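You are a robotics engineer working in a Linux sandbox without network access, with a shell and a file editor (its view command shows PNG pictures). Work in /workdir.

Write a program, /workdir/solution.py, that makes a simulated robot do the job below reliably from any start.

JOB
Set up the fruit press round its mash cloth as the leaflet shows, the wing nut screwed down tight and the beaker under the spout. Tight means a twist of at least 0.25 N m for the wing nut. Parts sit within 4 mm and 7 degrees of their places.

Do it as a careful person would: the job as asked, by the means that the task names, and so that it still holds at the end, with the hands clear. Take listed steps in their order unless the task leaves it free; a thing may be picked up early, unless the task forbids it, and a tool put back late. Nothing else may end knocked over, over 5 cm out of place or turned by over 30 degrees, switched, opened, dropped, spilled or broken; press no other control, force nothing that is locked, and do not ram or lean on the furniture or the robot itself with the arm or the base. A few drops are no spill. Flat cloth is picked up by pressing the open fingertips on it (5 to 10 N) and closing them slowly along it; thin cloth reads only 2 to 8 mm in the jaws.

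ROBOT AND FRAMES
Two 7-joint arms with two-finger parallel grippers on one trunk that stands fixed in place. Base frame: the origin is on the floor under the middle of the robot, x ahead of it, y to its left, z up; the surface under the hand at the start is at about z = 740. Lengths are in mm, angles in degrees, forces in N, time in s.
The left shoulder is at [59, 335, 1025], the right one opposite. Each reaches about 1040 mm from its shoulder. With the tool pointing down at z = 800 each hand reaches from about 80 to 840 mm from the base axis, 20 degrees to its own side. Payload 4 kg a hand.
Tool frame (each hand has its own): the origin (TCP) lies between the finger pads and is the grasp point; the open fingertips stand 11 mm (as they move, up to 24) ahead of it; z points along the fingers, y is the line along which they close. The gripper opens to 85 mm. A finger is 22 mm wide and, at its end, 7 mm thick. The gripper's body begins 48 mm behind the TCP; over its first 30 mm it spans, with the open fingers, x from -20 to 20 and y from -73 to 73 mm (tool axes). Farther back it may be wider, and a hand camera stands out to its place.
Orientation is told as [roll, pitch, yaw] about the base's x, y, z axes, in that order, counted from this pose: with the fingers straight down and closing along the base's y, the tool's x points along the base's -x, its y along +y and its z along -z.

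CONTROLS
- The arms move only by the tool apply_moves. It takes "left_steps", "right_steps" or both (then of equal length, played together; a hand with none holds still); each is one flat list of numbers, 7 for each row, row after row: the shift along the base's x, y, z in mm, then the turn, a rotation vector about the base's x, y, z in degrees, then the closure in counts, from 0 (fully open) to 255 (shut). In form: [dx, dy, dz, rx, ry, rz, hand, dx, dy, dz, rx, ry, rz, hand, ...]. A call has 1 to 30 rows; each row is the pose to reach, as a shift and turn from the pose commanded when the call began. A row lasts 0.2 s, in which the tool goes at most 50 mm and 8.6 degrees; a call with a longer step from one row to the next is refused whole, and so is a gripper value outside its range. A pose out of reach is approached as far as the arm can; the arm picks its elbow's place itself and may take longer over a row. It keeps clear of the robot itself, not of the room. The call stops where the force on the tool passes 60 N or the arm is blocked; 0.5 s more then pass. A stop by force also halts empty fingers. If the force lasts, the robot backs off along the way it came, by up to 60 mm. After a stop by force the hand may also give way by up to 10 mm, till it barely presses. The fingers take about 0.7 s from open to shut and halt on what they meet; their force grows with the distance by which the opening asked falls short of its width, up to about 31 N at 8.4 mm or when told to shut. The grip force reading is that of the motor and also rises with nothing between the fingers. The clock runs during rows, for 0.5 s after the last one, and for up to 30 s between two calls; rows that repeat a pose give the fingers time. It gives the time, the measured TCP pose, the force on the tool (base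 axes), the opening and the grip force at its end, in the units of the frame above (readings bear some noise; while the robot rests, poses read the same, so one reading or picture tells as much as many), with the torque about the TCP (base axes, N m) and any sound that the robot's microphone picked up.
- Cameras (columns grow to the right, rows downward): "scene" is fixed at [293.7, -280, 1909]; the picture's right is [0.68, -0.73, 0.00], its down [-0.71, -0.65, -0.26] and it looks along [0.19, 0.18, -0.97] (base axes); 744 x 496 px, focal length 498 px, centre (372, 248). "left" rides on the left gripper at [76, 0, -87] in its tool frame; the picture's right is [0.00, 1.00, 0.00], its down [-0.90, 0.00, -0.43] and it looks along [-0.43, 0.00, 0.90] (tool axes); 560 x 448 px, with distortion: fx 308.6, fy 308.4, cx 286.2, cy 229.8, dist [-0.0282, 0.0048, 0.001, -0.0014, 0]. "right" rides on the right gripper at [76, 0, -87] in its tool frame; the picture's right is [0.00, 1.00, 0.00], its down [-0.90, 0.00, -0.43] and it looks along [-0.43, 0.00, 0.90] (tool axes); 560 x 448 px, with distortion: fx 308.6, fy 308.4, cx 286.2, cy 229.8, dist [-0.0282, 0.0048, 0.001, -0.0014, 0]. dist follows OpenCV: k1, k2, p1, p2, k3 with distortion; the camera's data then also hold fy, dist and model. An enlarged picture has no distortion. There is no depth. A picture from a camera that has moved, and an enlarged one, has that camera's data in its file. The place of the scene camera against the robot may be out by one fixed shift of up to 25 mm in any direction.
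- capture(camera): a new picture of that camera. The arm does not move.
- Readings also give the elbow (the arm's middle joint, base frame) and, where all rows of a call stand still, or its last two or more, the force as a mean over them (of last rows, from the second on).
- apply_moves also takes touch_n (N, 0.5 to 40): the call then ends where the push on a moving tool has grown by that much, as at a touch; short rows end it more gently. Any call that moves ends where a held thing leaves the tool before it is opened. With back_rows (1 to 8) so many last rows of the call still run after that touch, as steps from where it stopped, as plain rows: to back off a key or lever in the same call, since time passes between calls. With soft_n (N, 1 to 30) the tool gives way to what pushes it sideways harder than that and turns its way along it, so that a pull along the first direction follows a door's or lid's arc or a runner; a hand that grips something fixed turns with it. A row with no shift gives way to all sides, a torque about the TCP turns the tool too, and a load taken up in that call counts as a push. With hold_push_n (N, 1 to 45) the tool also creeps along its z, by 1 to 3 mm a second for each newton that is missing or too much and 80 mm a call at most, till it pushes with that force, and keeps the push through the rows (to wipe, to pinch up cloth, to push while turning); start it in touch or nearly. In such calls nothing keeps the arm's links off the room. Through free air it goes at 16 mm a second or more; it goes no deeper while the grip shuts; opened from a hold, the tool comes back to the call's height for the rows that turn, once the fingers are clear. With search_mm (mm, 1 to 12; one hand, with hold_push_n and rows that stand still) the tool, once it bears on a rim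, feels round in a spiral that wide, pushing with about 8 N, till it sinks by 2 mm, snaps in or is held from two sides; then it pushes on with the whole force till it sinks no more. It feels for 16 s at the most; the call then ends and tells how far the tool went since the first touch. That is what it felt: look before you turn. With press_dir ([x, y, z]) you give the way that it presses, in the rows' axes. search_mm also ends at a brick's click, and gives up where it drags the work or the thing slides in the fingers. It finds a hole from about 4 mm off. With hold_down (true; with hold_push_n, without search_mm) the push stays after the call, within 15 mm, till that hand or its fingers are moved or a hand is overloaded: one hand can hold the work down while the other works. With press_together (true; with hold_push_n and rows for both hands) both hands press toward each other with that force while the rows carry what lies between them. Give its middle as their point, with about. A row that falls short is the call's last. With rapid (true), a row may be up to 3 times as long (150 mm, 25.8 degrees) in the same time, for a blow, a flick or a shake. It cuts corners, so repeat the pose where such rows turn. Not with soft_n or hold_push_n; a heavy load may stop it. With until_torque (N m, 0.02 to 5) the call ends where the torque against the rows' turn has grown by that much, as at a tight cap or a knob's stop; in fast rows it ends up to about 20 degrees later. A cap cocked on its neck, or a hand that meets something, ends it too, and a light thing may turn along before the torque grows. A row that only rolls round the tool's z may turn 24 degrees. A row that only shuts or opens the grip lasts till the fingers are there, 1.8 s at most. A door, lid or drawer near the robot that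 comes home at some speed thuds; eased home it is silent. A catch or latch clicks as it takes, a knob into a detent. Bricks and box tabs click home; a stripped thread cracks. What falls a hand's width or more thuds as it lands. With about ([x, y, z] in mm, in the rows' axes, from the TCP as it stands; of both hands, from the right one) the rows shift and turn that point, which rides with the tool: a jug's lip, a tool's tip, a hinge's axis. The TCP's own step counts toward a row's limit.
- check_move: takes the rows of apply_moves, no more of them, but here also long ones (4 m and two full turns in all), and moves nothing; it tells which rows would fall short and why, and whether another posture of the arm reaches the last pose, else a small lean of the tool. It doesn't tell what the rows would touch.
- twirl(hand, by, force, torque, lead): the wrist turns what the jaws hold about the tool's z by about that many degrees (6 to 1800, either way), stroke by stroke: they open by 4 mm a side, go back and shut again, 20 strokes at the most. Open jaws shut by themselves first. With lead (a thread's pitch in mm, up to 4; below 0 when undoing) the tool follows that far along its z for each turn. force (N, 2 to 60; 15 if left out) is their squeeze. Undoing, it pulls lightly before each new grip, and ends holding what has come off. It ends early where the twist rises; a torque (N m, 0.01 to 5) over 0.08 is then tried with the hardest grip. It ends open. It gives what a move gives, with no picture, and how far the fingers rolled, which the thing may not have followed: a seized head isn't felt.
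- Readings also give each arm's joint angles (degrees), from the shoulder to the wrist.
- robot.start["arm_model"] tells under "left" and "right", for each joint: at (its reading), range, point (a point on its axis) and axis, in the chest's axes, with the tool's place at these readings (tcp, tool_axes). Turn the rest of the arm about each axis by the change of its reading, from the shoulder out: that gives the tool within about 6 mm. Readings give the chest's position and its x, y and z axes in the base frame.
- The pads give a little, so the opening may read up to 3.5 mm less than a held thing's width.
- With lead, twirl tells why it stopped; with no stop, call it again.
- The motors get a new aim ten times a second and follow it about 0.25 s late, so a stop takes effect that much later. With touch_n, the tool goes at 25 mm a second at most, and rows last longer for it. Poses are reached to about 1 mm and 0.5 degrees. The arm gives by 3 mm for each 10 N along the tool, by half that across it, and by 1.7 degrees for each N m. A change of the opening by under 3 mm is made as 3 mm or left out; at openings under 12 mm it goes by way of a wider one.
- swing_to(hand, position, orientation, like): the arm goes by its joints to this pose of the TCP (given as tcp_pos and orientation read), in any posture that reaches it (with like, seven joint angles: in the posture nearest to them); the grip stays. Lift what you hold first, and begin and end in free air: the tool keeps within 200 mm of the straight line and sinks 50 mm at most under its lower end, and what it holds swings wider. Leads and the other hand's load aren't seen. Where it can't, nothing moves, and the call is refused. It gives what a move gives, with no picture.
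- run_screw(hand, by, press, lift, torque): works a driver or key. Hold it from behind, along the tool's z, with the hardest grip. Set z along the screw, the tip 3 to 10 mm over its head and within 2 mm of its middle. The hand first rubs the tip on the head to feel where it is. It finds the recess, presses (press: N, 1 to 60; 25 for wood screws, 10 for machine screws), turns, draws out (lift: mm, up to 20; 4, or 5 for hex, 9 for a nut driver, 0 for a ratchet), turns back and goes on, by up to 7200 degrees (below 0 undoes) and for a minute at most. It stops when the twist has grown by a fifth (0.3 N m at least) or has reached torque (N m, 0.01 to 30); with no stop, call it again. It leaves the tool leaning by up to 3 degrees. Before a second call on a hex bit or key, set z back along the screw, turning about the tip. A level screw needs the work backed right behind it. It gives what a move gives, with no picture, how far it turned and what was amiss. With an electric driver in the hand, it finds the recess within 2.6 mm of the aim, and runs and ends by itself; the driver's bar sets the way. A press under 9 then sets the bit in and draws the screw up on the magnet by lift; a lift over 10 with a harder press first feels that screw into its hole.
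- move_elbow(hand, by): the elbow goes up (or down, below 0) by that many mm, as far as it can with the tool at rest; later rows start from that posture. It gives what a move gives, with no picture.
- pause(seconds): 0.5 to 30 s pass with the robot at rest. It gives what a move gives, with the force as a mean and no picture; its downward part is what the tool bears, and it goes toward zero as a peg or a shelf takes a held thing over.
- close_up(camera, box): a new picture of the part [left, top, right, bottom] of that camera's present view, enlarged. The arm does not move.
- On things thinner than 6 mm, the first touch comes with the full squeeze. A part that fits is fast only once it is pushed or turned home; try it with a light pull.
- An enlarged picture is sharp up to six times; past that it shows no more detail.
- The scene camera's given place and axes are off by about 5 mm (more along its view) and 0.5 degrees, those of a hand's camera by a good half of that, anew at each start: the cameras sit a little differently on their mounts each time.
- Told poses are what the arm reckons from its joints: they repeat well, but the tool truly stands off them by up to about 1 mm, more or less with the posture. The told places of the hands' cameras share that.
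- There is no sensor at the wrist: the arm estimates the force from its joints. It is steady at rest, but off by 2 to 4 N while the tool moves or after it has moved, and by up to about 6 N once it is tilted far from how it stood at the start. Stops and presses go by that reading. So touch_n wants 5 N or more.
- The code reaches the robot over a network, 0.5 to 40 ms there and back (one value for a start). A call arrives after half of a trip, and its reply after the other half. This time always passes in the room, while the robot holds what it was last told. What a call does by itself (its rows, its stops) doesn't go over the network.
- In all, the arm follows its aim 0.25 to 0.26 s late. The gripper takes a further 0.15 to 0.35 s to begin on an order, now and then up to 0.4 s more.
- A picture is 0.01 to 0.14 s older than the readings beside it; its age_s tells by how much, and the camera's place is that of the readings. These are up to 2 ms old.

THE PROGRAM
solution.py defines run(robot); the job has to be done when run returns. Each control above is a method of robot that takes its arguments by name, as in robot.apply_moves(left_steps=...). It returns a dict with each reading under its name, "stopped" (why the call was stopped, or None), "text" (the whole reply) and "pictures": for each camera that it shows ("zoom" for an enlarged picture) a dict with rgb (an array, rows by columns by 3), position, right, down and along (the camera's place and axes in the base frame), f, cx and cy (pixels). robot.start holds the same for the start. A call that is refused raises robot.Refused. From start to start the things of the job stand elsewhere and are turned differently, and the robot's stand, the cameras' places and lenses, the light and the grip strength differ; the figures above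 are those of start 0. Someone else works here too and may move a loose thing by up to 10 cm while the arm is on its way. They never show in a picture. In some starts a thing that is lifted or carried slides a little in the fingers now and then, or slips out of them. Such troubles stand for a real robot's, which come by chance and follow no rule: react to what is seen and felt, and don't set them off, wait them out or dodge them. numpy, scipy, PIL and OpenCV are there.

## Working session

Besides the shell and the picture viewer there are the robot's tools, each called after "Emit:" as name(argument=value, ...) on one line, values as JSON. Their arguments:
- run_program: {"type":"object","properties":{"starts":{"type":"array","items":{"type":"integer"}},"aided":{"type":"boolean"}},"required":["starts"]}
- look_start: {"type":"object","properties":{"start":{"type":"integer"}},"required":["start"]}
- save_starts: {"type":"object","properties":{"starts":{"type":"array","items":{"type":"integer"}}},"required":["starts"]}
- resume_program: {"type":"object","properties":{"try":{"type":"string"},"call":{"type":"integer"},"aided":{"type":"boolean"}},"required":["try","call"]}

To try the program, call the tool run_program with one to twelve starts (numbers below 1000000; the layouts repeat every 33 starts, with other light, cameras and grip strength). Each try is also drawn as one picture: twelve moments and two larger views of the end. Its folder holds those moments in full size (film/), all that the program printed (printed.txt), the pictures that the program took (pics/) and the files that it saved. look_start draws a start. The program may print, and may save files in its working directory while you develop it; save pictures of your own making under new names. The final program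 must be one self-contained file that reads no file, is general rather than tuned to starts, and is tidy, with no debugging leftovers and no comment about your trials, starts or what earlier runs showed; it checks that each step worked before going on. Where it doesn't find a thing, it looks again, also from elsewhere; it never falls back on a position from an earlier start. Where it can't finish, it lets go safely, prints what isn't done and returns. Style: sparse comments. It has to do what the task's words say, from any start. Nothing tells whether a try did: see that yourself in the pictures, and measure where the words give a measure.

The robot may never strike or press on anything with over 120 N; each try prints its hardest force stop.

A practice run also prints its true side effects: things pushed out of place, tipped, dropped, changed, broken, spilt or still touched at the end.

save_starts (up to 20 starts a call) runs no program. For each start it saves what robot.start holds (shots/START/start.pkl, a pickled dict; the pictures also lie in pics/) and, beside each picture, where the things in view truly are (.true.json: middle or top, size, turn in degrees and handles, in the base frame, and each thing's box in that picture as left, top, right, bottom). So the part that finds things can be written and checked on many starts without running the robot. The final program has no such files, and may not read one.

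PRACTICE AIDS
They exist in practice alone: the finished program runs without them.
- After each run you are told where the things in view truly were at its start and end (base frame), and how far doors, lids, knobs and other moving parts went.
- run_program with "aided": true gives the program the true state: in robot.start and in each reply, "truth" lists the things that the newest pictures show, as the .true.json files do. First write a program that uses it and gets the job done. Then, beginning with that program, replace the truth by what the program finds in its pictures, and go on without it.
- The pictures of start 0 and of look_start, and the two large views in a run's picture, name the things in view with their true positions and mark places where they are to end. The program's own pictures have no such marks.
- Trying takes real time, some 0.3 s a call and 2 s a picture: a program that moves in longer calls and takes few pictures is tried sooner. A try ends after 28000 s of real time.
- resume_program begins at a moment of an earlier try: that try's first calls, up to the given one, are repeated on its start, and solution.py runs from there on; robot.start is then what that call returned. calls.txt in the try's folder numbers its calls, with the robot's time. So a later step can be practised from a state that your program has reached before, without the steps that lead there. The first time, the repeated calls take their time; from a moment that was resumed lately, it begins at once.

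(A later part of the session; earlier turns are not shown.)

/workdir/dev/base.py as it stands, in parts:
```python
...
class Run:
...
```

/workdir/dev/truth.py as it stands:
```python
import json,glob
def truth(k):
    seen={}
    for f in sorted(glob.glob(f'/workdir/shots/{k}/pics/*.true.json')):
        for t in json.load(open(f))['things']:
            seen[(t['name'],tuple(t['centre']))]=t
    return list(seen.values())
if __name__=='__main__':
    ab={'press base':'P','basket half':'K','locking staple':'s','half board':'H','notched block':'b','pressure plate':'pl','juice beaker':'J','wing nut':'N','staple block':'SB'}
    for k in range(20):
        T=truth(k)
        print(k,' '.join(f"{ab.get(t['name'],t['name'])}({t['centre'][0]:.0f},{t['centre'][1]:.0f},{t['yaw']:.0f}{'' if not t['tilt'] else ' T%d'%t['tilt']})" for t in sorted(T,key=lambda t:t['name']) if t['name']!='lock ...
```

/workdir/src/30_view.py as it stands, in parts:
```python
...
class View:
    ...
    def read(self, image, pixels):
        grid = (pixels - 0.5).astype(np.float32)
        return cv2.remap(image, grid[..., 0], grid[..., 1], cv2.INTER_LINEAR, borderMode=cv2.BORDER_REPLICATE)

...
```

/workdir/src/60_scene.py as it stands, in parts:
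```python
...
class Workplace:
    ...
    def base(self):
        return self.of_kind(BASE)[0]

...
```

```bash
cd /workdir; grep -E "===|SETBACK|VERIFY|lowered|gone|nut at" runs/020_start0/notes.txt | cut -c1-150
```

```text
[33] === basket half right cost 0.7 width 7 lean 24 clock 58.9
[48]   lowered:  left 0.6 force [0.8 0.5 1.7] lag [ 0.15 -0.08  1.55  0.06 -0.05  0.11]
[51] VERIFY basket half 0.3 mm 0.3 deg e0.80/0.70
[51] === basket half left cost 0.9 width 7 lean 24 clock 118.0
[66]   lowered:  left 0.2 force [-0.7  2.7  1.4] lag [ 0.1   0.34  1.22  0.26 -0.09 -0.13]
[69] VERIFY basket half 1.3 mm 0.3 deg e0.67/0.60
[69] === staple right cost 1.0 width 30 lean 8 clock 146.7
[87]   lowered:  left 2.9 force [-1.6 -0.7  5.6] lag [ 0.43  0.68  3.88  0.11 -0.43 -0.14]
[91]   lowered: stopped in row 14  left 3.2 force [-0.5  1.2  0.7] lag [ 0.14 -0.12 -0.   -0.1   0.06  0.34]
[95]   lowered:  left 3.2 force [-2.1 -0.6  5.1] lag [ 0.7   0.07  4.17  0.03 -0.31  0.48]
[99]   lowered:  left 3.3 force [-2.2 -0.5  4.9] lag [ 0.7  -0.22  4.25 -0.04 -0.25  0.22]
[103]   lowered:  left 3.0 force [-1.2 -1.   6.4] lag [ 0.14  0.27  4.01 -0.11 -0.31  0.24]
[106] SETBACK the staple does not go into its place
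[116]   lowered:  left 2.4 force [-1.7  0.   6.1] lag [0.49 0.11 3.41 0.02 0.08 0.06]
[124] VERIFY basket half 1.4 mm 0.2 deg e0.74/0.73
[124] VERIFY basket half 0.8 mm 0.7 deg e0.70/0.69
[128] === staple right cost 0.8 width 30 lean 8 clock 229.2
[145]   lowered:  left 0.4 force [-0.5 -0.5  1.8] lag [-0.14 -0.    1.39  0.01 -0.1   0.12]
[149] VERIFY staple 1.6 mm 0.6 deg e0.63/0.61
[149] === staple right cost 2.0 width 30 lean 16 clock 253.5
[166]   lowered:  left 0.8 force [-1.  -0.1  3.2] lag [ 0.3  -0.04  1.78  0.17 -0.1   0.03]
[170] VERIFY staple 1.0 mm 0.1 deg e0.67/0.65
[170] === half board right cost 1.5 width 14 lean 8 clock 278.6
[184]   lowered:  left 0.1 force [-0.4 -0.3  2.5] lag [ 0.26  0.38  1.15 -0.03  0.24 -0.06]
[187] VERIFY half board 0.1 mm 0.2 deg e0.75/0.67
[187] === half board left cost 1.8 width 14 lean 8 clock 309.0
[202]   lowered:  left 0.2 force [0.6 1.4 1.9] lag [ 0.16  0.69  1.15 -0.07 -0.18 -0.16]
[205] VERIFY half board 0.9 mm 0.2 deg e0.80/0.71
[205] === lower block left cost 0.9 width 14 lean 12 clock 341.8
[219]   lowered:  left 0.1 force [-0.2  0.3  3.2] lag [-0.07  0.31  1.14 -0.04 -0.07  0.01]
[222] VERIFY lower block 0.3 mm 0.1 deg e0.86/0.78
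[222] === lower block right cost 1.9 width 14 lean 24 clock 374.5
[236]   lowered:  left 1.2 force [-0.5 -0.1  1.9] lag [ 0.33  0.13  2.19 -0.11 -0.17 -0.07]
[239] VERIFY lower block 0.1 mm 0.1 deg e0.88/0.78
[239] === upper block right cost 0.8 width 14 lean 4 clock 405.5
[254]   lowered:  left 0.4 force [-1.1  0.5  2.6] lag [ 0.06 -0.42  1.37  0.13  0.17  0.08]
[257] VERIFY upper block 0.3 mm 0.1 deg e0.86/0.76
[257] === upper block left cost 1.0 width 14 lean 12 clock 439.5
[271]   lowered:  left 0.8 force [-1.4  1.3  3.8] lag [ 0.19 -0.14  1.8  -0.14 -0.16 -0.2 ]
[274] VERIFY upper block 0.5 mm 0.2 deg e0.83/0.75
[274] === pressure plate right cost 1.0 width 30 lean 8 clock 471.0
[284] SETBACK the arm was stopped: stopped in row 9 (right hand): the held thing left the tool; the commanded pose is now the measured one
[293] VERIFY upper block 1.2 mm 0.1 deg e0.67/0.69
[293] VERIFY upper block 0.5 mm 0.0 deg e0.75/0.74
[297] === pressure plate right cost 0.8 width 30 lean 8 clock 512.3
[310]   lowered:  left -0.5 force [ 0.2  0.2 -2.1] lag [ 0.48  0.01  0.51 -0.01 -0.2   0.22]
[313] VERIFY pressure plate 0.8 mm 0.0 deg e0.83/0.75
[313] === wing nut right cost 0.5 width 27.2 lean 16 clock 538.1
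[327]   lowered:  left -1.1 force [-1.9 -0.5 -2.3] lag [-0.3   0.02 -0.09  0.05  0.26 -0.22]
[330] VERIFY wing nut 0.1 mm 0.0 deg e0.75/0.69
[330] === screw right lean 10 cost 0.36
[332]   nut at [ -0.13  -0.12 232.81] yaw 1 e0.76
[344] SETBACK the fingers landed on the wing nut
[352] VERIFY wing nut 0.3 mm 0.0 deg e0.38/0.37
[356] === screw right lean 10 cost 0.36
[358]   nut at [ -0.3    0.04 231.89] yaw 64 e0.71
[367] SETBACK the fingers landed on the wing nut
[376] VERIFY wing nut 0.3 mm 0.4 deg e0.69/0.70
[380] === screw right lean 10 cost 0.36
[382]   nut at [ -0.2   -0.06 232.65] yaw 61 e0.73
[458]   nut at [ -0.18  -0.13 229.68] yaw -27 e0.70
[458] SETBACK the wing nut has not come down tight
[466] VERIFY wing nut 0.4 mm 0.0 deg e0.71/0.71
[470] === screw right lean 10 cost 0.36
[472]   nut at [ -0.13  -0.15 229.28] yaw -27 e0.72
[499] SETBACK the hand was caught at the wing nut
[506] VERIFY wing nut 1.2 mm 4.4 deg e0.28/0.38
[510] === screw right lean 10 cost 0.36
[512]   nut at [ -0.03  -0.23 222.02] yaw -26 e0.70
[518] SETBACK the hand was caught at the wing nut
[528] VERIFY wing nut 0.4 mm 0.4 deg e0.32/0.34
[528] VERIFY wing nut 0.4 mm 0.4 deg e0.35/0.34
[532] === screw right lean 10 cost 0.35
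[534]   nut at [ -0.08  -0.08 221.54] yaw -70 e0.67
[541]   nut at [ -0.14  -0.11 222.09] yaw -79 e0.77
[541] === beaker right cost 0.7 width 50 lean 24 clock 1187.3
[557]   lowered:  left 0.7 force [-0.5 -0.3  2.6] lag [ 0.24  0.74  1.72 -0.12  0.19 -0.11]
[560] VERIFY beaker 1.3 mm 0.0 deg e0.96/0.89
```

```bash
cd /workdir && sed -n '/^\[69\] ===/,/^\[91\]/p;/^\[274\] ===/,/^\[300\]/p' runs/020_start0/notes.txt | grep -v "wing nut \[\|MARK" | cut -c1-140;  sed -n '/^\[330\] ===/,/^\[541\] ===/p' runs/020_start0/notes.txt | grep -E "stroke|slow|slack|SETB" | cut -c1-230 | sed -n '1,22p;30,60p'
```

```text
[69] === staple right cost 1.0 width 30 lean 8 clock 146.7
[70]     go left [-17.8, 14.6, 23.7, 84.1, -6.1, 82.4, 81.4] 151.2
[71]     go right [16.9, 32.9, 13.7, 104.7, -7.5, 36.0, -16.8] 154.2
[73] confirm staple [ 0.37 -0.03 -0.1   0.    0.    0.16] e0.65 c0.49
[76]   gripped None gap 30.0 of 30 force [-0.2  0.8  0.7] off [-0.11 -0.51 -0.1   0.06  0.06 -0.14]
[80]   hold [-0.35 -0.03 -0.14  0.14  0.52 -0.02] e0.62/0.40 gap 30.0 f [-0.6 -0.1  0.2]
[81]     go right [36.5, 35.2, 9.6, 69.4, -1.9, 69.4, -26.8] 166.2
[83]   hold [ 1.33 -0.06  1.01  0.1  -1.38  0.02] e0.70/0.47 gap 30.0 f [-0.8 -0.2  0. ]
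[83]   assembly [-0.73  0.31 -0.02 -0.01 -0.02 -0.04] e0.86
[83]   lugs [ -9.55 -77.26 162.    10.11 -75.78 162.  ]
[86]   hold [ 1.19 -0.01  0.98  0.11 -0.82  0.1 ] e0.69/0.60 gap 30.0 f [-0.8  0.7 -1.1]
[86]   assembly [ 0.1   0.15 -0.32 -0.01 -0.02 -0.01] e0.82
[86]   lugs [ -9.51 -77.01 162.    10.12 -75.68 162.  ]
[86]   line up [-0.04 -0.22  0.14 -0.12  0.64 -0.17] lag [ 0.19 -0.05  0.07  0.2  -0.07  0.22]
[87]   lowered:  left 2.9 force [-1.6 -0.7  5.6] lag [ 0.43  0.68  3.88  0.11 -0.43 -0.14]
[90]   hold [ 1.11 -0.03  0.97 -0.02 -0.5   0.07] e0.68/0.63 gap 30.0 f [ 0.2  0.4 -1.7]
[90]   assembly [-0.55 -0.22 -0.25  0.   -0.05 -0.06] e0.78
[90]   lugs [ -9.52 -76.79 162.    10.34 -76.04 162.  ]
[90]   line up [-0.45 -0.07 -0.41  0.09  0.41 -0.94] lag [-0.2   0.35  0.12 -0.07 -0.24 -0.12]
[91]   lowered: stopped in row 14  left 3.2 force [-0.5  1.2  0.7] lag [ 0.14 -0.12 -0.   -0.1   0.06  0.34]
[274] === pressure plate right cost 1.0 width 30 lean 8 clock 471.0
[275]     go left [-29.2, 14.4, 8.3, 83.4, -2.1, 82.5, 77.3] 476.1
[276]     go right [-46.7, 36.3, -20.1, 107.1, 7.0, 42.8, 117.3] 478.6
[277] confirm pressure plate [ 0.41 -0.13 -0.06 -0.01 -0.   -0.26] e0.84 c0.98
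[280]   gripped None gap 30.0 of 30 force [-1.  -0.1 -0.3] off [ 0.23  0.2  -0.19  0.13 -0.19 -0.09]
[283]   hold [-0.22 -0.08  0.17  0.05 -0.32  0.  ] e0.78/0.74 gap 30.0 f [-0.9  0.6 -3.4]
[284]     go right [-20.5, 23.4, -20.0, 97.8, 0.1, 58.1, 74.6] 488.4
[284] SETBACK the arm was stopped: stopped in row 9 (right hand): the held thing left the tool; the commanded pose is now the measured one
[286]     go right [90.9, 31.8, 52.5, 95.7, 20.5, 43.0, -75.9] 494.3
[287] elbow 25 [74.8, 26.2, 26.0, 95.1, 39.8, 49.5, -91.5] [-0.32 -0.52  0.12  0.26  0.14 -0.09] 496.0
[289]     go right [4.2, 13.0, -22.2, 103.5, 3.3, 29.1, 3.3] 498.8
[291]     go right [-44.1, 35.0, -63.4, 100.5, -6.4, 32.8, 58.4] 500.9
[292] elbow 46 [-23.3, 23.3, -27.6, 101.2, -42.5, 41.4, 88.5] [ 0.03 -0.02 -0.38 -0.28 -0.09 -0.11] 503.1
[293]   assembly [ 0.1  -0.02  0.53 -0.03  0.02 -0.19] e0.65
[293] VERIFY upper block 1.2 mm 0.1 deg e0.67/0.69
[293] VERIFY upper block 0.5 mm 0.0 deg e0.75/0.74
[293]   pressure plate [ 486. -364.] 2 0.67 e0.68 c0.98 n0.5
[294]     go right [28.4, 16.2, 31.6, 95.5, -2.6, 64.5, -42.3] 508.7
[296]     go right [5.1, 15.1, 14.0, 95.1, -11.6, 65.5, 57.6] 512.3
[297] === pressure plate right cost 0.8 width 30 lean 8 clock 512.3
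[298]     go right [-10.8, 35.7, -1.1, 104.2, -9.3, 44.4, 124.3] 516.0
[299] confirm pressure plate [-0.1  -0.52 -0.05 -0.01 -0.   -0.19] e0.83 c0.98
[302]   gripped None gap 28.8 of 30 force [-1.7  0.9  1. ] off [-0.15 -0.26  0.12 -0.09  0.21 -0.14]
[305]   hold [-0.29 -0.1   0.57 -0.2  -0.45 -0.03] e0.78/0.77 gap 28.5 f [ 0.   1.  -2.7]
[306]     go right [31.5, 45.2, 18.7, 41.3, -15.2, 86.7, 12.1] 528.3
[307]   hold [-0.56 -0.08  0.46 -0.15 -0.   -0.03] e0.76/0.75 gap 28.5 f [-0.1  0.2 -3.3]
[307]   assembly [-0.03  0.41  0.27  0.01  0.05  0.12] e0.69
[309]   hold [-0.69 -0.26  1.2  -0.41 -0.56 -0.16] e0.74/0.75 gap 28.5 f [-0.1 -0.6 -3.5]
[309]   assembly [ 0.27  0.09  0.34  0.02  0.06 -0.03] e0.69
[309]   line up [ 0.41  0.12  0.69  0.54 -0.39 -0.17] lag [-0.18  0.21 -0.42 -0.1   0.08  0.03]
[310]   lowered:  left -0.5 force [ 0.2  0.2 -2.1] lag [ 0.48  0.01  0.51 -0.01 -0.2   0.22]
[311]   let go: gap 36.5 force [ 0.6  0.2 -0.5] way [ 0.  0. 58.]
[313]   assembly [-0.39  0.21  0.08  0.    0.05  0.06] e0.68
[313] VERIFY pressure plate 0.8 mm 0.0 deg e0.83/0.75
[313] === wing nut right cost 0.5 width 27.2 lean 16 clock 538.1
[314]     go right [30.9, 48.5, 48.4, 98.7, -28.4, 42.5, -51.8] 543.2
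[315] elbow 44 [13.9, 41.5, 19.1, 98.0, 4.9, 38.5, -80.3] [ 0.44 -0.14  0.17 -0.   -0.   -0.04] 545.2
[319]   gripped None gap 26.5 of 27.2 force [0.  0.2 0. ] off [ 0.18 -0.08  0.16  0.   -0.13  0.11]
[322]   hold [ 0.68 -0.11  0.5  -0.06  0.17 -0.11] e0.71/0.68 gap 26.5 f [-1.3 -1.  -1.2]
[323]     go right [28.1, 38.9, -3.4, 55.1, 10.3, 72.2, -31.3] 557.7
[324]   hold [ 0.71 -0.05  0.59  0.    0.35 -0.12] e0.63/0.60 gap 26.5 f [-0.7  0.4 -1.6]
[324]   assembly [ 0.1  -0.35  0.2   0.03  0.04  0.02] e0.66
[326]   hold [ 0.75 -0.06  0.65  0.02  0.41 -0.13] e0.65/0.62 gap 26.5 f [-0.1  0.1 -1.1]
[326]   assembly [ 0.05 -0.04 -0.11  0.02  0.05  0.02] e0.65
[326]   line up [-0.04  0.14  0.21 -0.03  0.19  0.06] lag [ 0.04  0.28 -0.16  0.03 -0.26 -0.16]
[327]   lowered:  left -1.1 force [-1.9 -0.5 -2.3] lag [-0.3   0.02 -0.09  0.05  0.26 -0.22]
[328]   let go: gap 33.2 force [ 0.1 -0.1 -1.3] way [ 0.  0. 58.]
[330]   assembly [-0.24  0.16  0.1   0.01  0.04 -0.05] e0.68
[330] VERIFY wing nut 0.1 mm 0.0 deg e0.75/0.69
[330] === screw right lean 10 cost 0.36
[331]     go right [15.0, 46.2, -31.3, 44.7, 23.8, 83.4, 132.7] 572.2
[332]   assembly [-0.05 -0.13 -0.04  0.    0.02 -0.16] e0.66
[332]   nut at [ -0.13  -0.12 232.81] yaw 1 e0.76
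[335]   stroke -133..105  F [1.6 2.  0.6] T [-0.08, -0.1, 0.04] lag [-0.08  0.99  0.72  0.25 -0.09  0.14] [47.4, 50.5, 57.6, 54.4, -44.7, 82
[338]   stroke -110..105  F [ 0.2  0.  -0.7] T [-0.06, -0.12, -0.11] lag [ 0.42  0.69  0.02 -0.15 -0.17 -0.16] [49.0, 52.3, 63.2, 54.5, -48.
[341]   stroke -110..105  F [1.  1.2 1. ] T [-0.06, 0.01, -0.07] lag [-0.38  0.69  0.62  0.15 -0.11  0.04] [47.4, 50.4, 57.2, 54.6, -44.3, 8
[344] SETBACK the fingers landed on the wing nut
[346]     go right [67.2, 25.8, 14.3, 95.2, 47.0, 52.6, -97.5] 617.5
[348]     go right [-4.0, 14.4, -32.7, 103.3, 10.1, 29.5, -2.9] 620.4
[350]     go right [-47.2, 40.1, -72.1, 100.6, 8.8, 32.4, 45.1] 622.4
[351] elbow 68 [-22.3, 22.9, -26.0, 101.5, -43.9, 41.8, 89.4] [-0.29  0.09  0.12 -0.04 -0.06 -0.17] 625.2
[352]   assembly [-0.01 -0.08  0.34 -0.01 -0.   -0.2 ] e0.61
[352] VERIFY wing nut 0.3 mm 0.0 deg e0.38/0.37
[353]     go right [35.1, 5.5, 30.7, 116.5, 19.4, 38.2, -48.4] 630.3
[355]     go right [-9.2, 23.6, 4.4, 82.4, -8.2, 67.8, 46.0] 633.3
[356] === screw right lean 10 cost 0.36
[357]     go right [16.7, 45.2, -25.7, 45.1, 19.6, 82.4, 135.0] 638.3
[358]   assembly [ 0.16 -0.11 -0.03  0.    0.02 -0.11] e0.64
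[358]   nut at [ -0.3    0.04 231.89] yaw 64 e0.71
[361]   stroke -16..105  F [ 1.1  1.2 -0.5] T [-0.05, 0.09, -0.01] lag [-0.63 -0.41  0.64 -0.09  0.05 -0.2 ] [46.5, 49.8, 54.6, 54.2, -41.9,
[364]   stroke -110..105  F [ 0.   1.4 -0.2] T [-0.1, -0.23, -0.01] lag [-0.33  0.89  1.04  0.07  0.28 -0.19] [47.3, 50.9, 58.1, 53.8, -45.0
[367] SETBACK the fingers landed on the wing nut
[370]     go right [66.3, 25.7, 13.2, 95.1, 47.2, 53.0, -97.5] 678.4
[372]     go right [-5.2, 14.6, -34.0, 103.3, 10.7, 29.4, -3.3] 681.3
[374]     go right [-47.7, 41.1, -73.3, 100.6, 10.9, 32.6, 43.6] 683.2
[375] elbow 73 [-21.0, 22.7, -23.9, 101.5, -45.4, 42.6, 90.8] [-0.14  0.09 -0.06  0.17 -0.1  -0.1 ] 686.2
[376]   assembly [ 0.02 -0.17  0.48  0.01  0.   -0.22] e0.62
[376] VERIFY wing nut 0.3 mm 0.4 deg e0.69/0.70
[377]     go right [36.0, 5.8, 32.0, 116.2, 18.5, 38.5, -47.0] 691.3
[379]     go right [-9.3, 23.9, 4.4, 81.9, -8.3, 68.5, 45.7] 694.2
[380] === screw right lean 10 cost 0.36
[381]     go right [25.2, 43.4, -1.6, 45.1, 1.2, 81.6, 22.0] 697.9
[382]   assembly [0.06 0.2  0.21 0.01 0.04 0.18] e0.71
[382]   nut at [ -0.2   -0.06 232.65] yaw 61 e0.73
[385]   stroke -13..105  F [ 0.1  1.8 -0.7] T [-0.08, -0.3, -0.05] lag [ 0.27  0.38 -0.25 -0.2   0.13  0.17] [48.2, 51.8, 61.1, 54.0, -47.4,
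[388]   stroke -110..105  F [ 0.6  0.8 -0.4] T [0.07, -0.24, -0.05] lag [-0.13  0.58  0.35 -0.09  0.05  0.06] [48.5, 52.0, 61.9, 54.1, -48.0
[391]   stroke -110..105  F [1.  2.3 0.9] T [-0.1, -0.18, 0.06] lag [ 0.07  0.58  0.15 -0.05 -0.15 -0.05] [48.5, 51.7, 61.4, 54.5, -47.5, 83
[394]   stroke -110..105  F [1.2 1.6 0.3] T [0.07, 0.01, 0.05] lag [-0.23  1.18  0.05 -0.05 -0.15  0.15] [48.9, 52.2, 63.0, 54.5, -48.8, 84.
[397]   stroke -110..105  F [-0.1  1.7 -0.5] T [-0.1, -0.24, -0.09] lag [ 0.37  0.28 -0.55 -0.07 -0.05  0.06] [47.2, 50.6, 57.0, 54.2, -44.0
[400]   stroke -110..105  F [0.8 0.9 1.1] T [0.07, -0.05, -0.03] lag [ 0.27  0.08 -0.25 -0.09  0.05  0.36] [48.5, 52.1, 62.3, 54.2, -48.4, 8
[403]   stroke -110..105  F [0.2 2.3 1.4] T [-0.34, -0.18, -0.02] lag [-0.23  0.58 -0.05 -0.03 -0.24  0.25] [47.3, 50.2, 56.5, 54.6, -43.5, 
[406]   stroke -110..105  F [0.8 1.6 0.1] T [-0.03, -0.19, -0.03] lag [-0.03  0.28  0.45  0.15 -0.11  0.05] [48.2, 51.3, 60.4, 54.5, -46.8, 
[409]   stroke -110..105  F [0.4 1.8 1.9] T [-0.17, -0.19, -0.18] lag [-0.43  0.28 -0.05  0.05 -0.13  0.05] [48.1, 51.2, 59.9, 54.7, -46.3, 
[412]   stroke -110..105  F [0.2 1.5 0.7] T [-0.04, -0.25, -0.05] lag [ 0.37  0.38  0.15 -0.28  0.01 -0.04] [48.4, 51.8, 61.3, 54.1, -47.2, 
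[415]   stroke -110..105  F [-0.2  1.7  0.2] T [-0.12, -0.13, -0.09] lag [ 0.37  0.68 -0.55 -0.07 -0.05  0.16] [48.7, 52.3, 62.8, 54.3, -48.
[418]   stroke -110..105  F [ 1.5  2.4 -0.1] T [-0.07, -0.04, -0.1] lag [-0.13  0.48 -0.55  0.01  0.07 -0.14] [47.1, 50.4, 56.7, 54.3, -43.8
[421]   stroke -110..105  F [0.4 1.5 0.3] T [-0.04, -0.23, 0.06] lag [-0.63  0.78  0.25  0.13 -0.01 -0.04] [46.7, 49.8, 54.9, 54.4, -42.4, 8
[424]   stroke -110..105  F [0.2 1.2 0.6] T [0.06, -0.09, -0.06] lag [ 0.37  0.88  0.05 -0.17 -0.07  0.06] [47.6, 50.9, 58.3, 54.2, -45.0, 8
[427]   stroke -110..105  F [-0.3  0.6 -0.6] T [-0.04, -0.25, -0.02] lag [ 0.37  0.48 -0.15 -0.15 -0.17  0.05] [47.6, 50.8, 58.2, 54.3, -44.
[430]   stroke -110..105  F [-0.1  1.7 -0.4] T [-0.03, -0.13, 0.09] lag [ 0.27  0.78  0.35  0.05 -0.13  0.15] [47.6, 50.7, 58.0, 54.4, -44.9
[433]   stroke -110..105  F [ 0.1  1.5 -0.9] T [-0.09, -0.16, -0.03] lag [ 0.27  0.28  0.25 -0.09  0.05 -0.34] [47.9, 51.3, 59.6, 54.1, -46.
[436]   stroke -110..105  F [-0.3  0.3 -0.4] T [-0.05, -0.27, 0.0] lag [ 0.27 -0.12 -0.55  0.03 -0.03 -0.14] [48.3, 51.7, 61.1, 54.5, -47.4,
[439]   stroke -110..105  F [ 0.9  1.4 -0.1] T [-0.19, -0.12, -0.08] lag [ 0.37  0.48  0.35 -0.15 -0.17 -0.05] [48.8, 52.2, 62.8, 54.3, -48.
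[442]   stroke -110..105  F [0.7 0.8 0. ] T [0.09, -0.11, -0.06] lag [-0.13  0.68  0.25  0.23  0.01  0.16] [47.1, 50.4, 56.8, 54.4, -44.1, 8
[445]   stroke -110..103 stopped in row 11  F [ 1.2  0.4 -1.1] T [-0.04, -0.01, 0.08] lag [-0.23 -0.52 -0.25 -0.13  0.11 -0.01] [47.8, 51.3,
[446]    slack [-0.12  0.04  0.19] [ 1.4 -0.1 -2. ]
[447]   slow ..148  F [-0.3  0.4 -1. ] T [0.07, -0.23, -0.18] lag [ 0.07  0.18  0.15 -0.1   0.04 -0.12] 943.3
[450]   stroke -67..105  F [ 0.1  2.1 -0.6] T [-0.22, -0.14, -0.07] lag [-0.03  0.98  0.35  0.03 -0.03 -0.04] [49.1, 52.6, 64.2, 54.5, -49.9
[453]   stroke -110..105  F [ 0.   1.6 -0.8] T [-0.14, -0.22, -0.09] lag [-0.13  0.28  1.15 -0.09  0.05 -0.24] [48.2, 51.7, 61.1, 54.0, -47.
[456]   stroke -110..105  F [0.5 0.9 0. ] T [-0.1, -0.17, -0.15] lag [ 0.27  0.48  0.75 -0.19  0.03 -0.24] [46.5, 50.0, 54.7, 53.8, -42.0, 8
[458]   assembly [-0.55  0.09  0.54  0.04  0.03  0.04] e0.62
[458]   nut at [ -0.18  -0.13 229.68] yaw -27 e0.70
[458] SETBACK the wing nut has not come down tight
[460]     go right [62.5, 24.9, 7.8, 95.2, 49.4, 54.3, -98.6] 991.2
[462]     go right [-7.6, 14.9, -37.6, 103.5, 13.8, 29.4, -5.9] 994.0
[464]     go right [-48.0, 41.5, -74.2, 100.6, 12.3, 33.0, 42.5] 996.0
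[465] elbow 75 [-19.0, 22.2, -21.2, 101.6, -46.6, 43.4, 91.9] [-0.08  0.28  0.35  0.02 -0.17  0.06] 999.0
[466]   assembly [ 0.16 -0.15 -0.18  0.03  0.02 -0.2 ] e0.65
[466] VERIFY wing nut 0.4 mm 0.0 deg e0.71/0.71
[467]     go right [33.3, 5.5, 28.8, 116.1, 19.4, 38.8, -47.8] 1004.3
[469]     go right [-8.8, 23.6, 4.9, 82.3, -8.3, 68.0, 45.8] 1007.2
[470] === screw right lean 10 cost 0.36
[471]     go right [18.9, 44.9, -19.5, 44.2, 14.8, 82.9, 108.1] 1011.5
[472]   assembly [-0.04  0.29  0.29  0.01 -0.03  0.01] e0.65
[472]   nut at [ -0.13  -0.15 229.28] yaw -27 e0.72
[475]   stroke -105..105  F [0. 3. 0.] T [-0.14, -0.13, -0.14] lag [ 0.25  0.23  0.48 -0.17 -0.07  0.17] [46.7, 50.0, 55.1, 54.2, -42.4, 81.
[478]   stroke -110..105  F [0.1 1.2 0.2] T [-0.07, -0.15, -0.11] lag [ 0.15 -0.07  0.58  0.05 -0.13 -0.23] [48.3, 51.5, 60.9, 54.5, -47.2, 
[481]   stroke -110..105  F [0.6 1.3 0.5] T [-0.21, -0.13, -0.13] lag [-0.05 -0.17  0.88 -0.17 -0.07 -0.03] [46.6, 49.8, 54.8, 54.2, -42.0, 
[484]   stroke -110..105  F [ 1.1  1.4 -0.1] T [0.0, 0.0, -0.21] lag [-0.05  0.03  0.78  0.25 -0.09 -0.03] [47.7, 50.9, 58.8, 54.5, -45.7, 8
[487]   stroke -110..105  F [ 0.3  1.3 -0.4] T [-0.14, -0.27, 0.0] lag [ 0.25  0.03  0.28  0.21  0.11 -0.22] [47.4, 50.8, 58.1, 54.2, -45.1,
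[490]   stroke -110..105  F [ 2.   1.9 -0.9] T [-0.29, -0.07, -0.05] lag [ 0.15  0.03  0.78 -0.28  0.01 -0.02] [47.5, 50.8, 58.0, 54.0, -44.
[493]   stroke -110..105  F [2.3 1.  0.5] T [0.0, 0.04, 0.0] lag [ 0.25  0.53  0.38 -0.15 -0.17  0.17] [48.0, 51.2, 59.6, 54.4, -46.0, 83.2,
[496]   stroke -110..88 stopped in row 11  F [ 0.6  1.5 -0.6] T [-0.27, -0.11, 0.04] lag [-0.35  0.13 -0.32  0.07  0.03  0.01] [44.8, 48.4, 
[497]    slack [-0.09 -0.25 -0.08] [ 0.2  0.2 -1.3]
[498]   slow ..106 stopped in row 17 (right hand): the torque grew by the amount asked; the commanded pose is now the measured one F [-0.7 -
[499] SETBACK the hand was caught at the wing nut
[501]     go right [90.8, 31.6, 51.8, 95.9, 21.6, 42.9, -76.7] 1112.1
[503]     go right [22.4, 11.4, 0.1, 104.5, -9.1, 29.0, 14.1] 1114.9
[505]     go right [-30.0, 25.3, -37.4, 100.9, -36.0, 38.8, 83.3] 1117.2
[506]   assembly [ 0.03 -0.04  0.03 -0.04  0.01 -0.18] e0.58
[506] VERIFY wing nut 1.2 mm 4.4 deg e0.28/0.38
[507]     go right [21.0, 5.4, 14.9, 116.2, 22.8, 38.9, -51.9] 1122.3
[509]     go right [-15.9, 24.1, -5.9, 81.9, -3.5, 67.7, 42.0] 1125.2
[510] === screw right lean 10 cost 0.36
[511]     go right [16.3, 45.8, -27.9, 44.6, 21.6, 83.3, 105.8] 1129.5
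[512]   assembly [ 0.05  0.1   0.16 -0.03 -0.03  0.14] e0.64
[512]   nut at [ -0.03  -0.23 222.02] yaw -26 e0.70
[515]   stroke -106..-69 stopped in row 4 ( F [ 0.8  0.8 -1.4] T [-0.26, -0.35, 0.38] lag [-0.27  0.95  0.91 -0.21  0.05 -0.03] [27.4, 43.7,
[516]    slack [-0.12 -0.28 -0.09] [-0.3  0.7 -1.4]
[517]   slow ..-24  F [ 5.7  1.7 -0.7] T [-1.83, -0.12, 1.99] lag [ 1.53 -0.55 -1.89 -3.25 -0.31  3.91] 1141.5
[518] SETBACK the hand was caught at the wing nut
[521]     go right [98.2, 37.9, 67.5, 96.2, 3.8, 40.7, -61.3] 1150.8
[522] elbow 52 [74.5, 26.2, 25.3, 95.3, 40.8, 49.6, -92.1] [-0.02 -0.15 -0.09 -0.05 -0.19  0.3 ] 1153.1
[524]     go right [4.0, 12.9, -22.6, 103.7, 4.0, 28.8, 2.3] 1156.0
[526]     go right [-44.7, 35.8, -64.6, 100.5, -4.7, 32.7, 57.3] 1158.0
[527] elbow 49 [-19.1, 22.3, -21.4, 101.5, -46.3, 43.4, 91.7] [-0.47 -0.25  0.01 -0.07 -0.12  0.06] 1160.5
[528]   assembly [-0.04  0.05  0.47 -0.04 -0.04  0.15] e0.59
[528] VERIFY wing nut 0.4 mm 0.4 deg e0.32/0.34
[528] VERIFY wing nut 0.4 mm 0.4 deg e0.35/0.34
[529]     go right [38.1, 5.9, 34.1, 116.0, 18.5, 38.9, -47.2] 1167.2
[531]     go right [-8.2, 23.8, 5.9, 82.1, -9.0, 68.3, 46.5] 1170.1
[532] === screw right lean 10 cost 0.35
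[533]     go right [18.9, 44.2, -18.2, 45.4, 13.9, 81.8, 106.9] 1174.3
[534]   assembly [-0.32  0.71  0.04 -0.03 -0.04  0.19] e0.61
[534]   nut at [ -0.08  -0.08 221.54] yaw -70 e0.67
[537]   stroke -62..-29 stopped in row 4 ( F [ 1.1  0.5 -1.6] T [-0.16, 0.04, 0.01] lag [0.08 1.25 0.41 0.27 0.27 0.06] [30.9, 43.7, 13.4, 5
[538]    slack [ 0.   -0.33 -0.14] [-0.2  0.8 -1.1]
[539]   slow ..-22 stopped in row 12 (right hand): the torque grew by the amount asked; the commanded pose is now the measured one F [ 0.3  
[541]   assembly [ 0.16 -1.58  0.02 -0.03 -0.02 -1.3 ] e0.59
[541]   nut at [ -0.14  -0.11 222.09] yaw -79 e0.77
[541] === beaker right cost 0.7 width 50 lean 24 clock 1187.3
[542]     go right [-17.8, 55.8, -3.7, 62.2, -23.4, 65.4, 103.1] 1192.5
[543] confirm beaker [ 0.42  0.41 -0.22  0.01 -0.   -0.  ] e0.92 c0.84
[546]   gripped None gap 49.5 of 50 force [ 0.   1.3 -1.7] off [ 0.52  0.99  0.19  0.22  0.26 -0.5 ]
[549]   hold [-1.2  -0.2  -0.44 -0.13  0.97 -0.06] e0.93/0.89 gap 49.5 f [ 1.2  0.  -3.1]
[551]     go right [80.7, 60.5, 67.3, 89.0, -37.2, 57.5, -60.6] 1208.0
[552] elbow 100 [57.2, 44.8, 18.2, 87.9, 13.6, 50.1, -101.0] [ 1.01  0.13  0.07  0.08 -0.24  0.05] 1210.6
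[553]   hold [-1.28 -0.16 -0.37 -0.11  1.09 -0.04] e0.93/0.90 gap 49.5 f [-0.2  0.6 -1.5]
[553]   assembly [ 0.08 -0.74  0.2   0.01  0.02 -0.28] e0.61
[556]   hold [-1.29 -0.15 -0.37 -0.09  1.11 -0.04] e0.88/0.67 gap 49.5 f [ 0.4  0.4 -1.1]
[556]   assembly [-0.02 -0.07  0.05 -0.   -0.   -0.05] e0.69
[556]   line up [-0.51  0.22  0.12 -0.01  0.15 -0.03] lag [ 0.46  0.17 -0.05 -0.05 -0.19 -0.14]
[557]   lowered:  left 0.7 force [-0.5 -0.3  2.6] lag [ 0.24  0.74  1.72 -0.12  0.19 -0.11]
[558]   let go: gap 56.0 force [ 0.4  0.1 -0.7] way [-28.79  33.14  37.91]
[560]   assembly [0.24 0.05 0.1  0.02 0.01 0.13] e0.58
[560] VERIFY beaker 1.3 mm 0.0 deg e0.96/0.89
[562]     go right [-57.1, 16.9, -29.8, 82.6, 8.2, 82.7, 67.4] 1226.8
[335]   stroke -133..105  F [1.6 2.  0.6] T [-0.08, -0.1, 0.04] lag [-0.08  0.99  0.72  0.25 -0.09  0.14] [47.4, 50.5, 57.6, 54.4, -44.7, 82.5, -82.7] 580.8
[338]   stroke -110..105  F [ 0.2  0.  -0.7] T [-0.06, -0.12, -0.11] lag [ 0.42  0.69  0.02 -0.15 -0.17 -0.16] [49.0, 52.3, 63.2, 54.5, -48.9, 84.4, -81.4] 592.0
[341]   stroke -110..105  F [1.  1.2 1. ] T [-0.06, 0.01, -0.07] lag [-0.38  0.69  0.62  0.15 -0.11  0.04] [47.4, 50.4, 57.2, 54.6, -44.3, 82.3, -82.9] 603.1
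[344] SETBACK the fingers landed on the wing nut
[361]   stroke -16..105  F [ 1.1  1.2 -0.5] T [-0.05, 0.09, -0.01] lag [-0.63 -0.41  0.64 -0.09  0.05 -0.2 ] [46.5, 49.8, 54.6, 54.2, -41.9, 81.7, -84.3] 650.2
[364]   stroke -110..105  F [ 0.   1.4 -0.2] T [-0.1, -0.23, -0.01] lag [-0.33  0.89  1.04  0.07  0.28 -0.19] [47.3, 50.9, 58.1, 53.8, -45.0, 83.3, -83.2] 661.4
[367] SETBACK the fingers landed on the wing nut
[385]   stroke -13..105  F [ 0.1  1.8 -0.7] T [-0.08, -0.3, -0.05] lag [ 0.27  0.38 -0.25 -0.2   0.13  0.17] [48.2, 51.8, 61.1, 54.0, -47.4, 84.2, -81.8] 704.5
[388]   stroke -110..105  F [ 0.6  0.8 -0.4] T [0.07, -0.24, -0.05] lag [-0.13  0.58  0.35 -0.09  0.05  0.06] [48.5, 52.0, 61.9, 54.1, -48.0, 84.3, -81.6] 715.9
[391]   stroke -110..105  F [1.  2.3 0.9] T [-0.1, -0.18, 0.06] lag [ 0.07  0.58  0.15 -0.05 -0.15 -0.05] [48.5, 51.7, 61.4, 54.5, -47.5, 83.7, -81.8] 728.5
[394]   stroke -110..105  F [1.2 1.6 0.3] T [0.07, 0.01, 0.05] lag [-0.23  1.18  0.05 -0.05 -0.15  0.15] [48.9, 52.2, 63.0, 54.5, -48.8, 84.3, -81.1] 739.6
[397]   stroke -110..105  F [-0.1  1.7 -0.5] T [-0.1, -0.24, -0.09] lag [ 0.37  0.28 -0.55 -0.07 -0.05  0.06] [47.2, 50.6, 57.0, 54.2, -44.0, 82.4, -83.2] 750.9
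[400]   stroke -110..105  F [0.8 0.9 1.1] T [0.07, -0.05, -0.03] lag [ 0.27  0.08 -0.25 -0.09  0.05  0.36] [48.5, 52.1, 62.3, 54.2, -48.4, 84.4, -81.1] 762.6
[403]   stroke -110..105  F [0.2 2.3 1.4] T [-0.34, -0.18, -0.02] lag [-0.23  0.58 -0.05 -0.03 -0.24  0.25] [47.3, 50.2, 56.5, 54.6, -43.5, 81.9, -83.0] 773.8
[406]   stroke -110..105  F [0.8 1.6 0.1] T [-0.03, -0.19, -0.03] lag [-0.03  0.28  0.45  0.15 -0.11  0.05] [48.2, 51.3, 60.4, 54.5, -46.8, 83.4, -81.9] 785.1
[409]   stroke -110..105  F [0.4 1.8 1.9] T [-0.17, -0.19, -0.18] lag [-0.43  0.28 -0.05  0.05 -0.13  0.05] [48.1, 51.2, 59.9, 54.7, -46.3, 83.1, -82.1] 796.4
[412]   stroke -110..105  F [0.2 1.5 0.7] T [-0.04, -0.25, -0.05] lag [ 0.37  0.38  0.15 -0.28  0.01 -0.04] [48.4, 51.8, 61.3, 54.1, -47.2, 84.0, -82.0] 807.6
[415]   stroke -110..105  F [-0.2  1.7  0.2] T [-0.12, -0.13, -0.09] lag [ 0.37  0.68 -0.55 -0.07 -0.05  0.16] [48.7, 52.3, 62.8, 54.3, -48.8, 84.5, -81.2] 818.8
[418]   stroke -110..105  F [ 1.5  2.4 -0.1] T [-0.07, -0.04, -0.1] lag [-0.13  0.48 -0.55  0.01  0.07 -0.14] [47.1, 50.4, 56.7, 54.3, -43.8, 82.3, -83.4] 829.9
[421]   stroke -110..105  F [0.4 1.5 0.3] T [-0.04, -0.23, 0.06] lag [-0.63  0.78  0.25  0.13 -0.01 -0.04] [46.7, 49.8, 54.9, 54.4, -42.4, 81.7, -83.9] 841.2
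[424]   stroke -110..105  F [0.2 1.2 0.6] T [0.06, -0.09, -0.06] lag [ 0.37  0.88  0.05 -0.17 -0.07  0.06] [47.6, 50.9, 58.3, 54.2, -45.0, 82.9, -82.8] 852.4
[427]   stroke -110..105  F [-0.3  0.6 -0.6] T [-0.04, -0.25, -0.02] lag [ 0.37  0.48 -0.15 -0.15 -0.17  0.05] [47.6, 50.8, 58.2, 54.3, -44.9, 82.7, -82.7] 863.8
[447]   slow ..148  F [-0.3  0.4 -1. ] T [0.07, -0.23, -0.18] lag [ 0.07  0.18  0.15 -0.1   0.04 -0.12] 943.3
[450]   stroke -67..105  F [ 0.1  2.1 -0.6] T [-0.22, -0.14, -0.07] lag [-0.03  0.98  0.35  0.03 -0.03 -0.04] [49.1, 52.6, 64.2, 54.5, -49.9, 85.0, -81.0] 953.8
[453]   stroke -110..105  F [ 0.   1.6 -0.8] T [-0.14, -0.22, -0.09] lag [-0.13  0.28  1.15 -0.09  0.05 -0.24] [48.2, 51.7, 61.1, 54.0, -47.3, 84.1, -82.2] 964.9
[456]   stroke -110..105  F [0.5 0.9 0. ] T [-0.1, -0.17, -0.15] lag [ 0.27  0.48  0.75 -0.19  0.03 -0.24] [46.5, 50.0, 54.7, 53.8, -42.0, 82.0, -84.4] 978.1
[458] SETBACK the wing nut has not come down tight
[475]   stroke -105..105  F [0. 3. 0.] T [-0.14, -0.13, -0.14] lag [ 0.25  0.23  0.48 -0.17 -0.07  0.17] [46.7, 50.0, 55.1, 54.2, -42.4, 81.8, -83.7] 1019.7
[478]   stroke -110..105  F [0.1 1.2 0.2] T [-0.07, -0.15, -0.11] lag [ 0.15 -0.07  0.58  0.05 -0.13 -0.23] [48.3, 51.5, 60.9, 54.5, -47.2, 83.7, -82.0] 1030.9
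[481]   stroke -110..105  F [0.6 1.3 0.5] T [-0.21, -0.13, -0.13] lag [-0.05 -0.17  0.88 -0.17 -0.07 -0.03] [46.6, 49.8, 54.8, 54.2, -42.0, 81.7, -84.0] 1042.1
[484]   stroke -110..105  F [ 1.1  1.4 -0.1] T [0.0, 0.0, -0.21] lag [-0.05  0.03  0.78  0.25 -0.09 -0.03] [47.7, 50.9, 58.8, 54.5, -45.7, 83.0, -82.4] 1053.3
[487]   stroke -110..105  F [ 0.3  1.3 -0.4] T [-0.14, -0.27, 0.0] lag [ 0.25  0.03  0.28  0.21  0.11 -0.22] [47.4, 50.8, 58.1, 54.2, -45.1, 82.9, -83.0] 1064.6
[490]   stroke -110..105  F [ 2.   1.9 -0.9] T [-0.29, -0.07, -0.05] lag [ 0.15  0.03  0.78 -0.28  0.01 -0.02] [47.5, 50.8, 58.0, 54.0, -44.7, 83.0, -83.0] 1075.8
[493]   stroke -110..105  F [2.3 1.  0.5] T [0.0, 0.04, 0.0] lag [ 0.25  0.53  0.38 -0.15 -0.17  0.17] [48.0, 51.2, 59.6, 54.4, -46.0, 83.2, -82.1] 1087.0
[496]   stroke -110..88 stopped in row 11  F [ 0.6  1.5 -0.6] T [-0.27, -0.11, 0.04] lag [-0.35  0.13 -0.32  0.07  0.03  0.01] [44.8, 48.4, 48.9, 54.3, -37.6, 79.9, -69.3] 1099.4
[497]    slack [-0.09 -0.25 -0.08] [ 0.2  0.2 -1.3]
[498]   slow ..106 stopped in row 17 (right hand): the torque grew by the amount asked; the commanded pose is now the measured one F [-0.7 -0.4  0.5] T [0.15, 0.22, 0.33] lag [-0.55  0.93 -0.12 -0.23  0.09 -0.03] 1106.0
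[499] SETBACK the hand was caught at the wing nut
[515]   stroke -106..-69 stopped in row 4 ( F [ 0.8  0.8 -1.4] T [-0.26, -0.35, 0.38] lag [-0.27  0.95  0.91 -0.21  0.05 -0.03] [27.4, 43.7, 3.4, 52.6, -2.4, 73.9, 70.7] 1135.1
[516]    slack [-0.12 -0.28 -0.09] [-0.3  0.7 -1.4]
[517]   slow ..-24  F [ 5.7  1.7 -0.7] T [-1.83, -0.12, 1.99] lag [ 1.53 -0.55 -1.89 -3.25 -0.31  3.91] 1141.5
[518] SETBACK the hand was caught at the wing nut
[537]   stroke -62..-29 stopped in row 4 ( F [ 1.1  0.5 -1.6] T [-0.16, 0.04, 0.01] lag [0.08 1.25 0.41 0.27 0.27 0.06] [30.9, 43.7, 13.4, 53.1, -10.6, 74.2, 34.6] 1181.3
[538]    slack [ 0.   -0.33 -0.14] [-0.2  0.8 -1.1]
[539]   slow ..-22 stopped in row 12 (right hand): the torque grew by the amount asked; the commanded pose is now the measured one F [ 0.3  0.6 -1.1] T [-0.12, -0.17, 0.17] lag [ 0.88  0.85  0.61 -0.14 -0.05 -0.03] 1185.4
```

```bash
cd /workdir && grep -E "nut at|SETB|=== (wing|screw|detour)" runs/020_start16/notes.txt | cut -c1-70 | grep -v screw | head -24; grep -A14 "=== wing" runs/020_start16/notes.txt | grep -E "lower|line" | cut -c1-120; python - <<'EOF'
exec(open('/workdir/dev/base.py').read())
R=Run('020_start0')
for n in (343,366,498,499,517,518):
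    name,kw,r,t=R.log[n]; print(n,len(kw['right_steps'])//7,{k:v for k,v in kw.items() if 'steps' not in k},r['stopped'],r['right_tcp_pos'],r['right_force'],r['right_joint angles']); 
    if n in(499,518): print([l for l in r['text'].split('\n') if not l.startswith(('left','right_','chest'))])
print([l for l in R.log[284][2]['text'].split('\n') if not l.startswith(('left','chest'))])
print(np.array(R.log[284][1]['right_steps']).reshape(-1,7)[:12,:6].round())
EOF
```

```text
[148] === detour half board left cost 1.0 width 14 lean 0 clock 276.7
[264] === wing nut right cost 0.3 width 27.2 lean 8 clock 503.8
[282]   nut at [ -0.2    0.14 233.23] yaw 23 e0.69
[356]   nut at [ -0.15   0.14 232.63] yaw 80 e0.64
[356] SETBACK the wing nut has not come down tight
[371]   nut at [ -0.12   0.23 233.22] yaw 79 e0.72
[401] SETBACK the fingers landed on the wing nut
[416]   nut at [ -0.27  -0.25 232.35] yaw 64 e0.72
[490]   nut at [ -0.01  -0.04 232.97] yaw 74 e0.66
[490] SETBACK the wing nut has not come down tight
[505]   nut at [ -0.1    0.29 233.29] yaw 76 e0.73
[579]   nut at [ -0.02   0.08 233.29] yaw 77 e0.64
[579] SETBACK the wing nut has not come down tight
[594]   nut at [ -0.07   0.27 233.39] yaw 76 e0.72
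[668]   nut at [ -0.1    0.01 232.46] yaw 77 e0.66
[668] SETBACK the wing nut has not come down tight
[683]   nut at [ -0.12   0.2  233.44] yaw 78 e0.71
[757]   nut at [ -0.21   0.2  233.12] yaw 78 e0.66
[757] SETBACK the wing nut has not come down tight
[772]   nut at [ -0.06   0.44 232.74] yaw 77 e0.71
[793] SETBACK the fingers landed on the wing nut
[808]   nut at [ -0.17  -0.1  232.27] yaw 45 e0.73
[882]   nut at [ -0.17   0.16 233.27] yaw 78 e0.65
[882] SETBACK the wing nut has not come down tight
[276]   line up [ 0.07 -0.28 -0.01 -0.11  0.11  0.05] lag [-0.29 -0.09 -0.32  0.1  -0.1  -0.1 ]
[276] MARK lower
[277]   lowered:  left -0.1 force [0.8 2.2 0. ] lag [-0.01  0.53  0.88  0.13 -0.02 -0.15]
343 9 {'touch_n': 8} stopped in row 3 (right hand): the force on the tool changed by as much as was asked; the commanded pose now lies on the row's line, as far along as the tool got [650.4, -43.7, 1027.3] [1.6, -0.5, 0.1] [8.7, 51.3, -54.6, 45.6, 43.4, 87.1, 91.6]
366 9 {'touch_n': 8} stopped in row 3 (right hand): the force on the tool changed by as much as was asked; the commanded pose now lies on the row's line, as far along as the tool got [650.5, -43.7, 1027.4] [2.1, 0.6, 1.6] [8.9, 51.0, -53.4, 45.5, 42.1, 86.8, 92.1]
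498 26 {'until_torque': 0.6} stopped in row 17 (right hand): the torque grew by the amount asked; the commanded pose is now the measured one [649.8, -42.3, 988.9] [-0.7, -0.4, 0.5] [45.4, 48.9, 50.5, 54.0, -38.7, 80.6, -86.4]
499 7 {} stopped in row 4 (right hand): the held thing left the tool; the commanded pose is now the measured one [650.8, -43.0, 988.9] [0.7, -0.2, -1.5] [39.6, 45.5, 33.8, 54.0, -25.9, 76.3, -68.4]
['clock: 1107.0', "right joints allow a turn about the tool's z of: [120.0, -270.0]", 'stopped in row 4 (right hand): the held thing left the tool; the commanded pose is now the measured one']
517 26 {'until_torque': 0.6} None [651.7, -43.7, 987.1] [5.7, 1.7, -0.7] [31.6, 44.7, 11.6, 51.2, -6.3, 75.6, 31.6]
518 17 {} stopped in row 4 (right hand): the held thing left the tool; the commanded pose is now the measured one [649.9, -42.6, 989.8] [1.3, 0.2, -0.7] [28.6, 43.4, 6.1, 53.2, -4.2, 73.5, 50.9]
['clock: 1142.6', "right joints allow a turn about the tool's z of: [250.0, -140.0]", 'stopped in row 4 (right hand): the held thing left the tool; the commanded pose is now the measured one']
['clock: 488.4', 'right_tcp_pos: [498.5, -333.6, 950.9]', 'right_orientation: [-0.1, 8.0, -107.5]', 'right_force: [-0.4, 0.1, -0.3]', 'right_wrist_torque: [-0.13, -0.15, -0.22]', 'right_finger_gap: 0.0', 'right_grasp_force: 25.5', 'right_joint angles: [-20.5, 23.4, -20.0, 97.8, 0.1, 58.1, 74.6]', 'right_elbow: [213.0, -393.1, 1412.0]', "right joints allow a turn about the tool's z of: [310.0, -160.0]", 'heard: thud', 'stopped in row 9 (right hand): the held thing left the tool; the commanded pose is now the measured one']
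[[  3.   8.   6.   0.  -0.  -1.]
 [ 10.  24.  17.   0.  -0.  -3.]
 [ 20.  48.  34.   0.  -0.  -5.]
 [ 29.  72.  51.   0.  -0.  -7.]
 [ 39.  96.  67.   0.  -0. -10.]
 [ 49. 120.  84.   0.  -0. -12.]
 [ 59. 144. 101.   0.  -0. -15.]
 [ 69. 168. 118.   0.  -0. -18.]
 [ 78. 192. 135.   0.  -0. -20.]
 [ 88. 216. 152.   0.  -0. -23.]
 [ 98. 239. 169.   0.  -0. -27.]
 [108. 263. 185.   0.  -0. -30.]]
```

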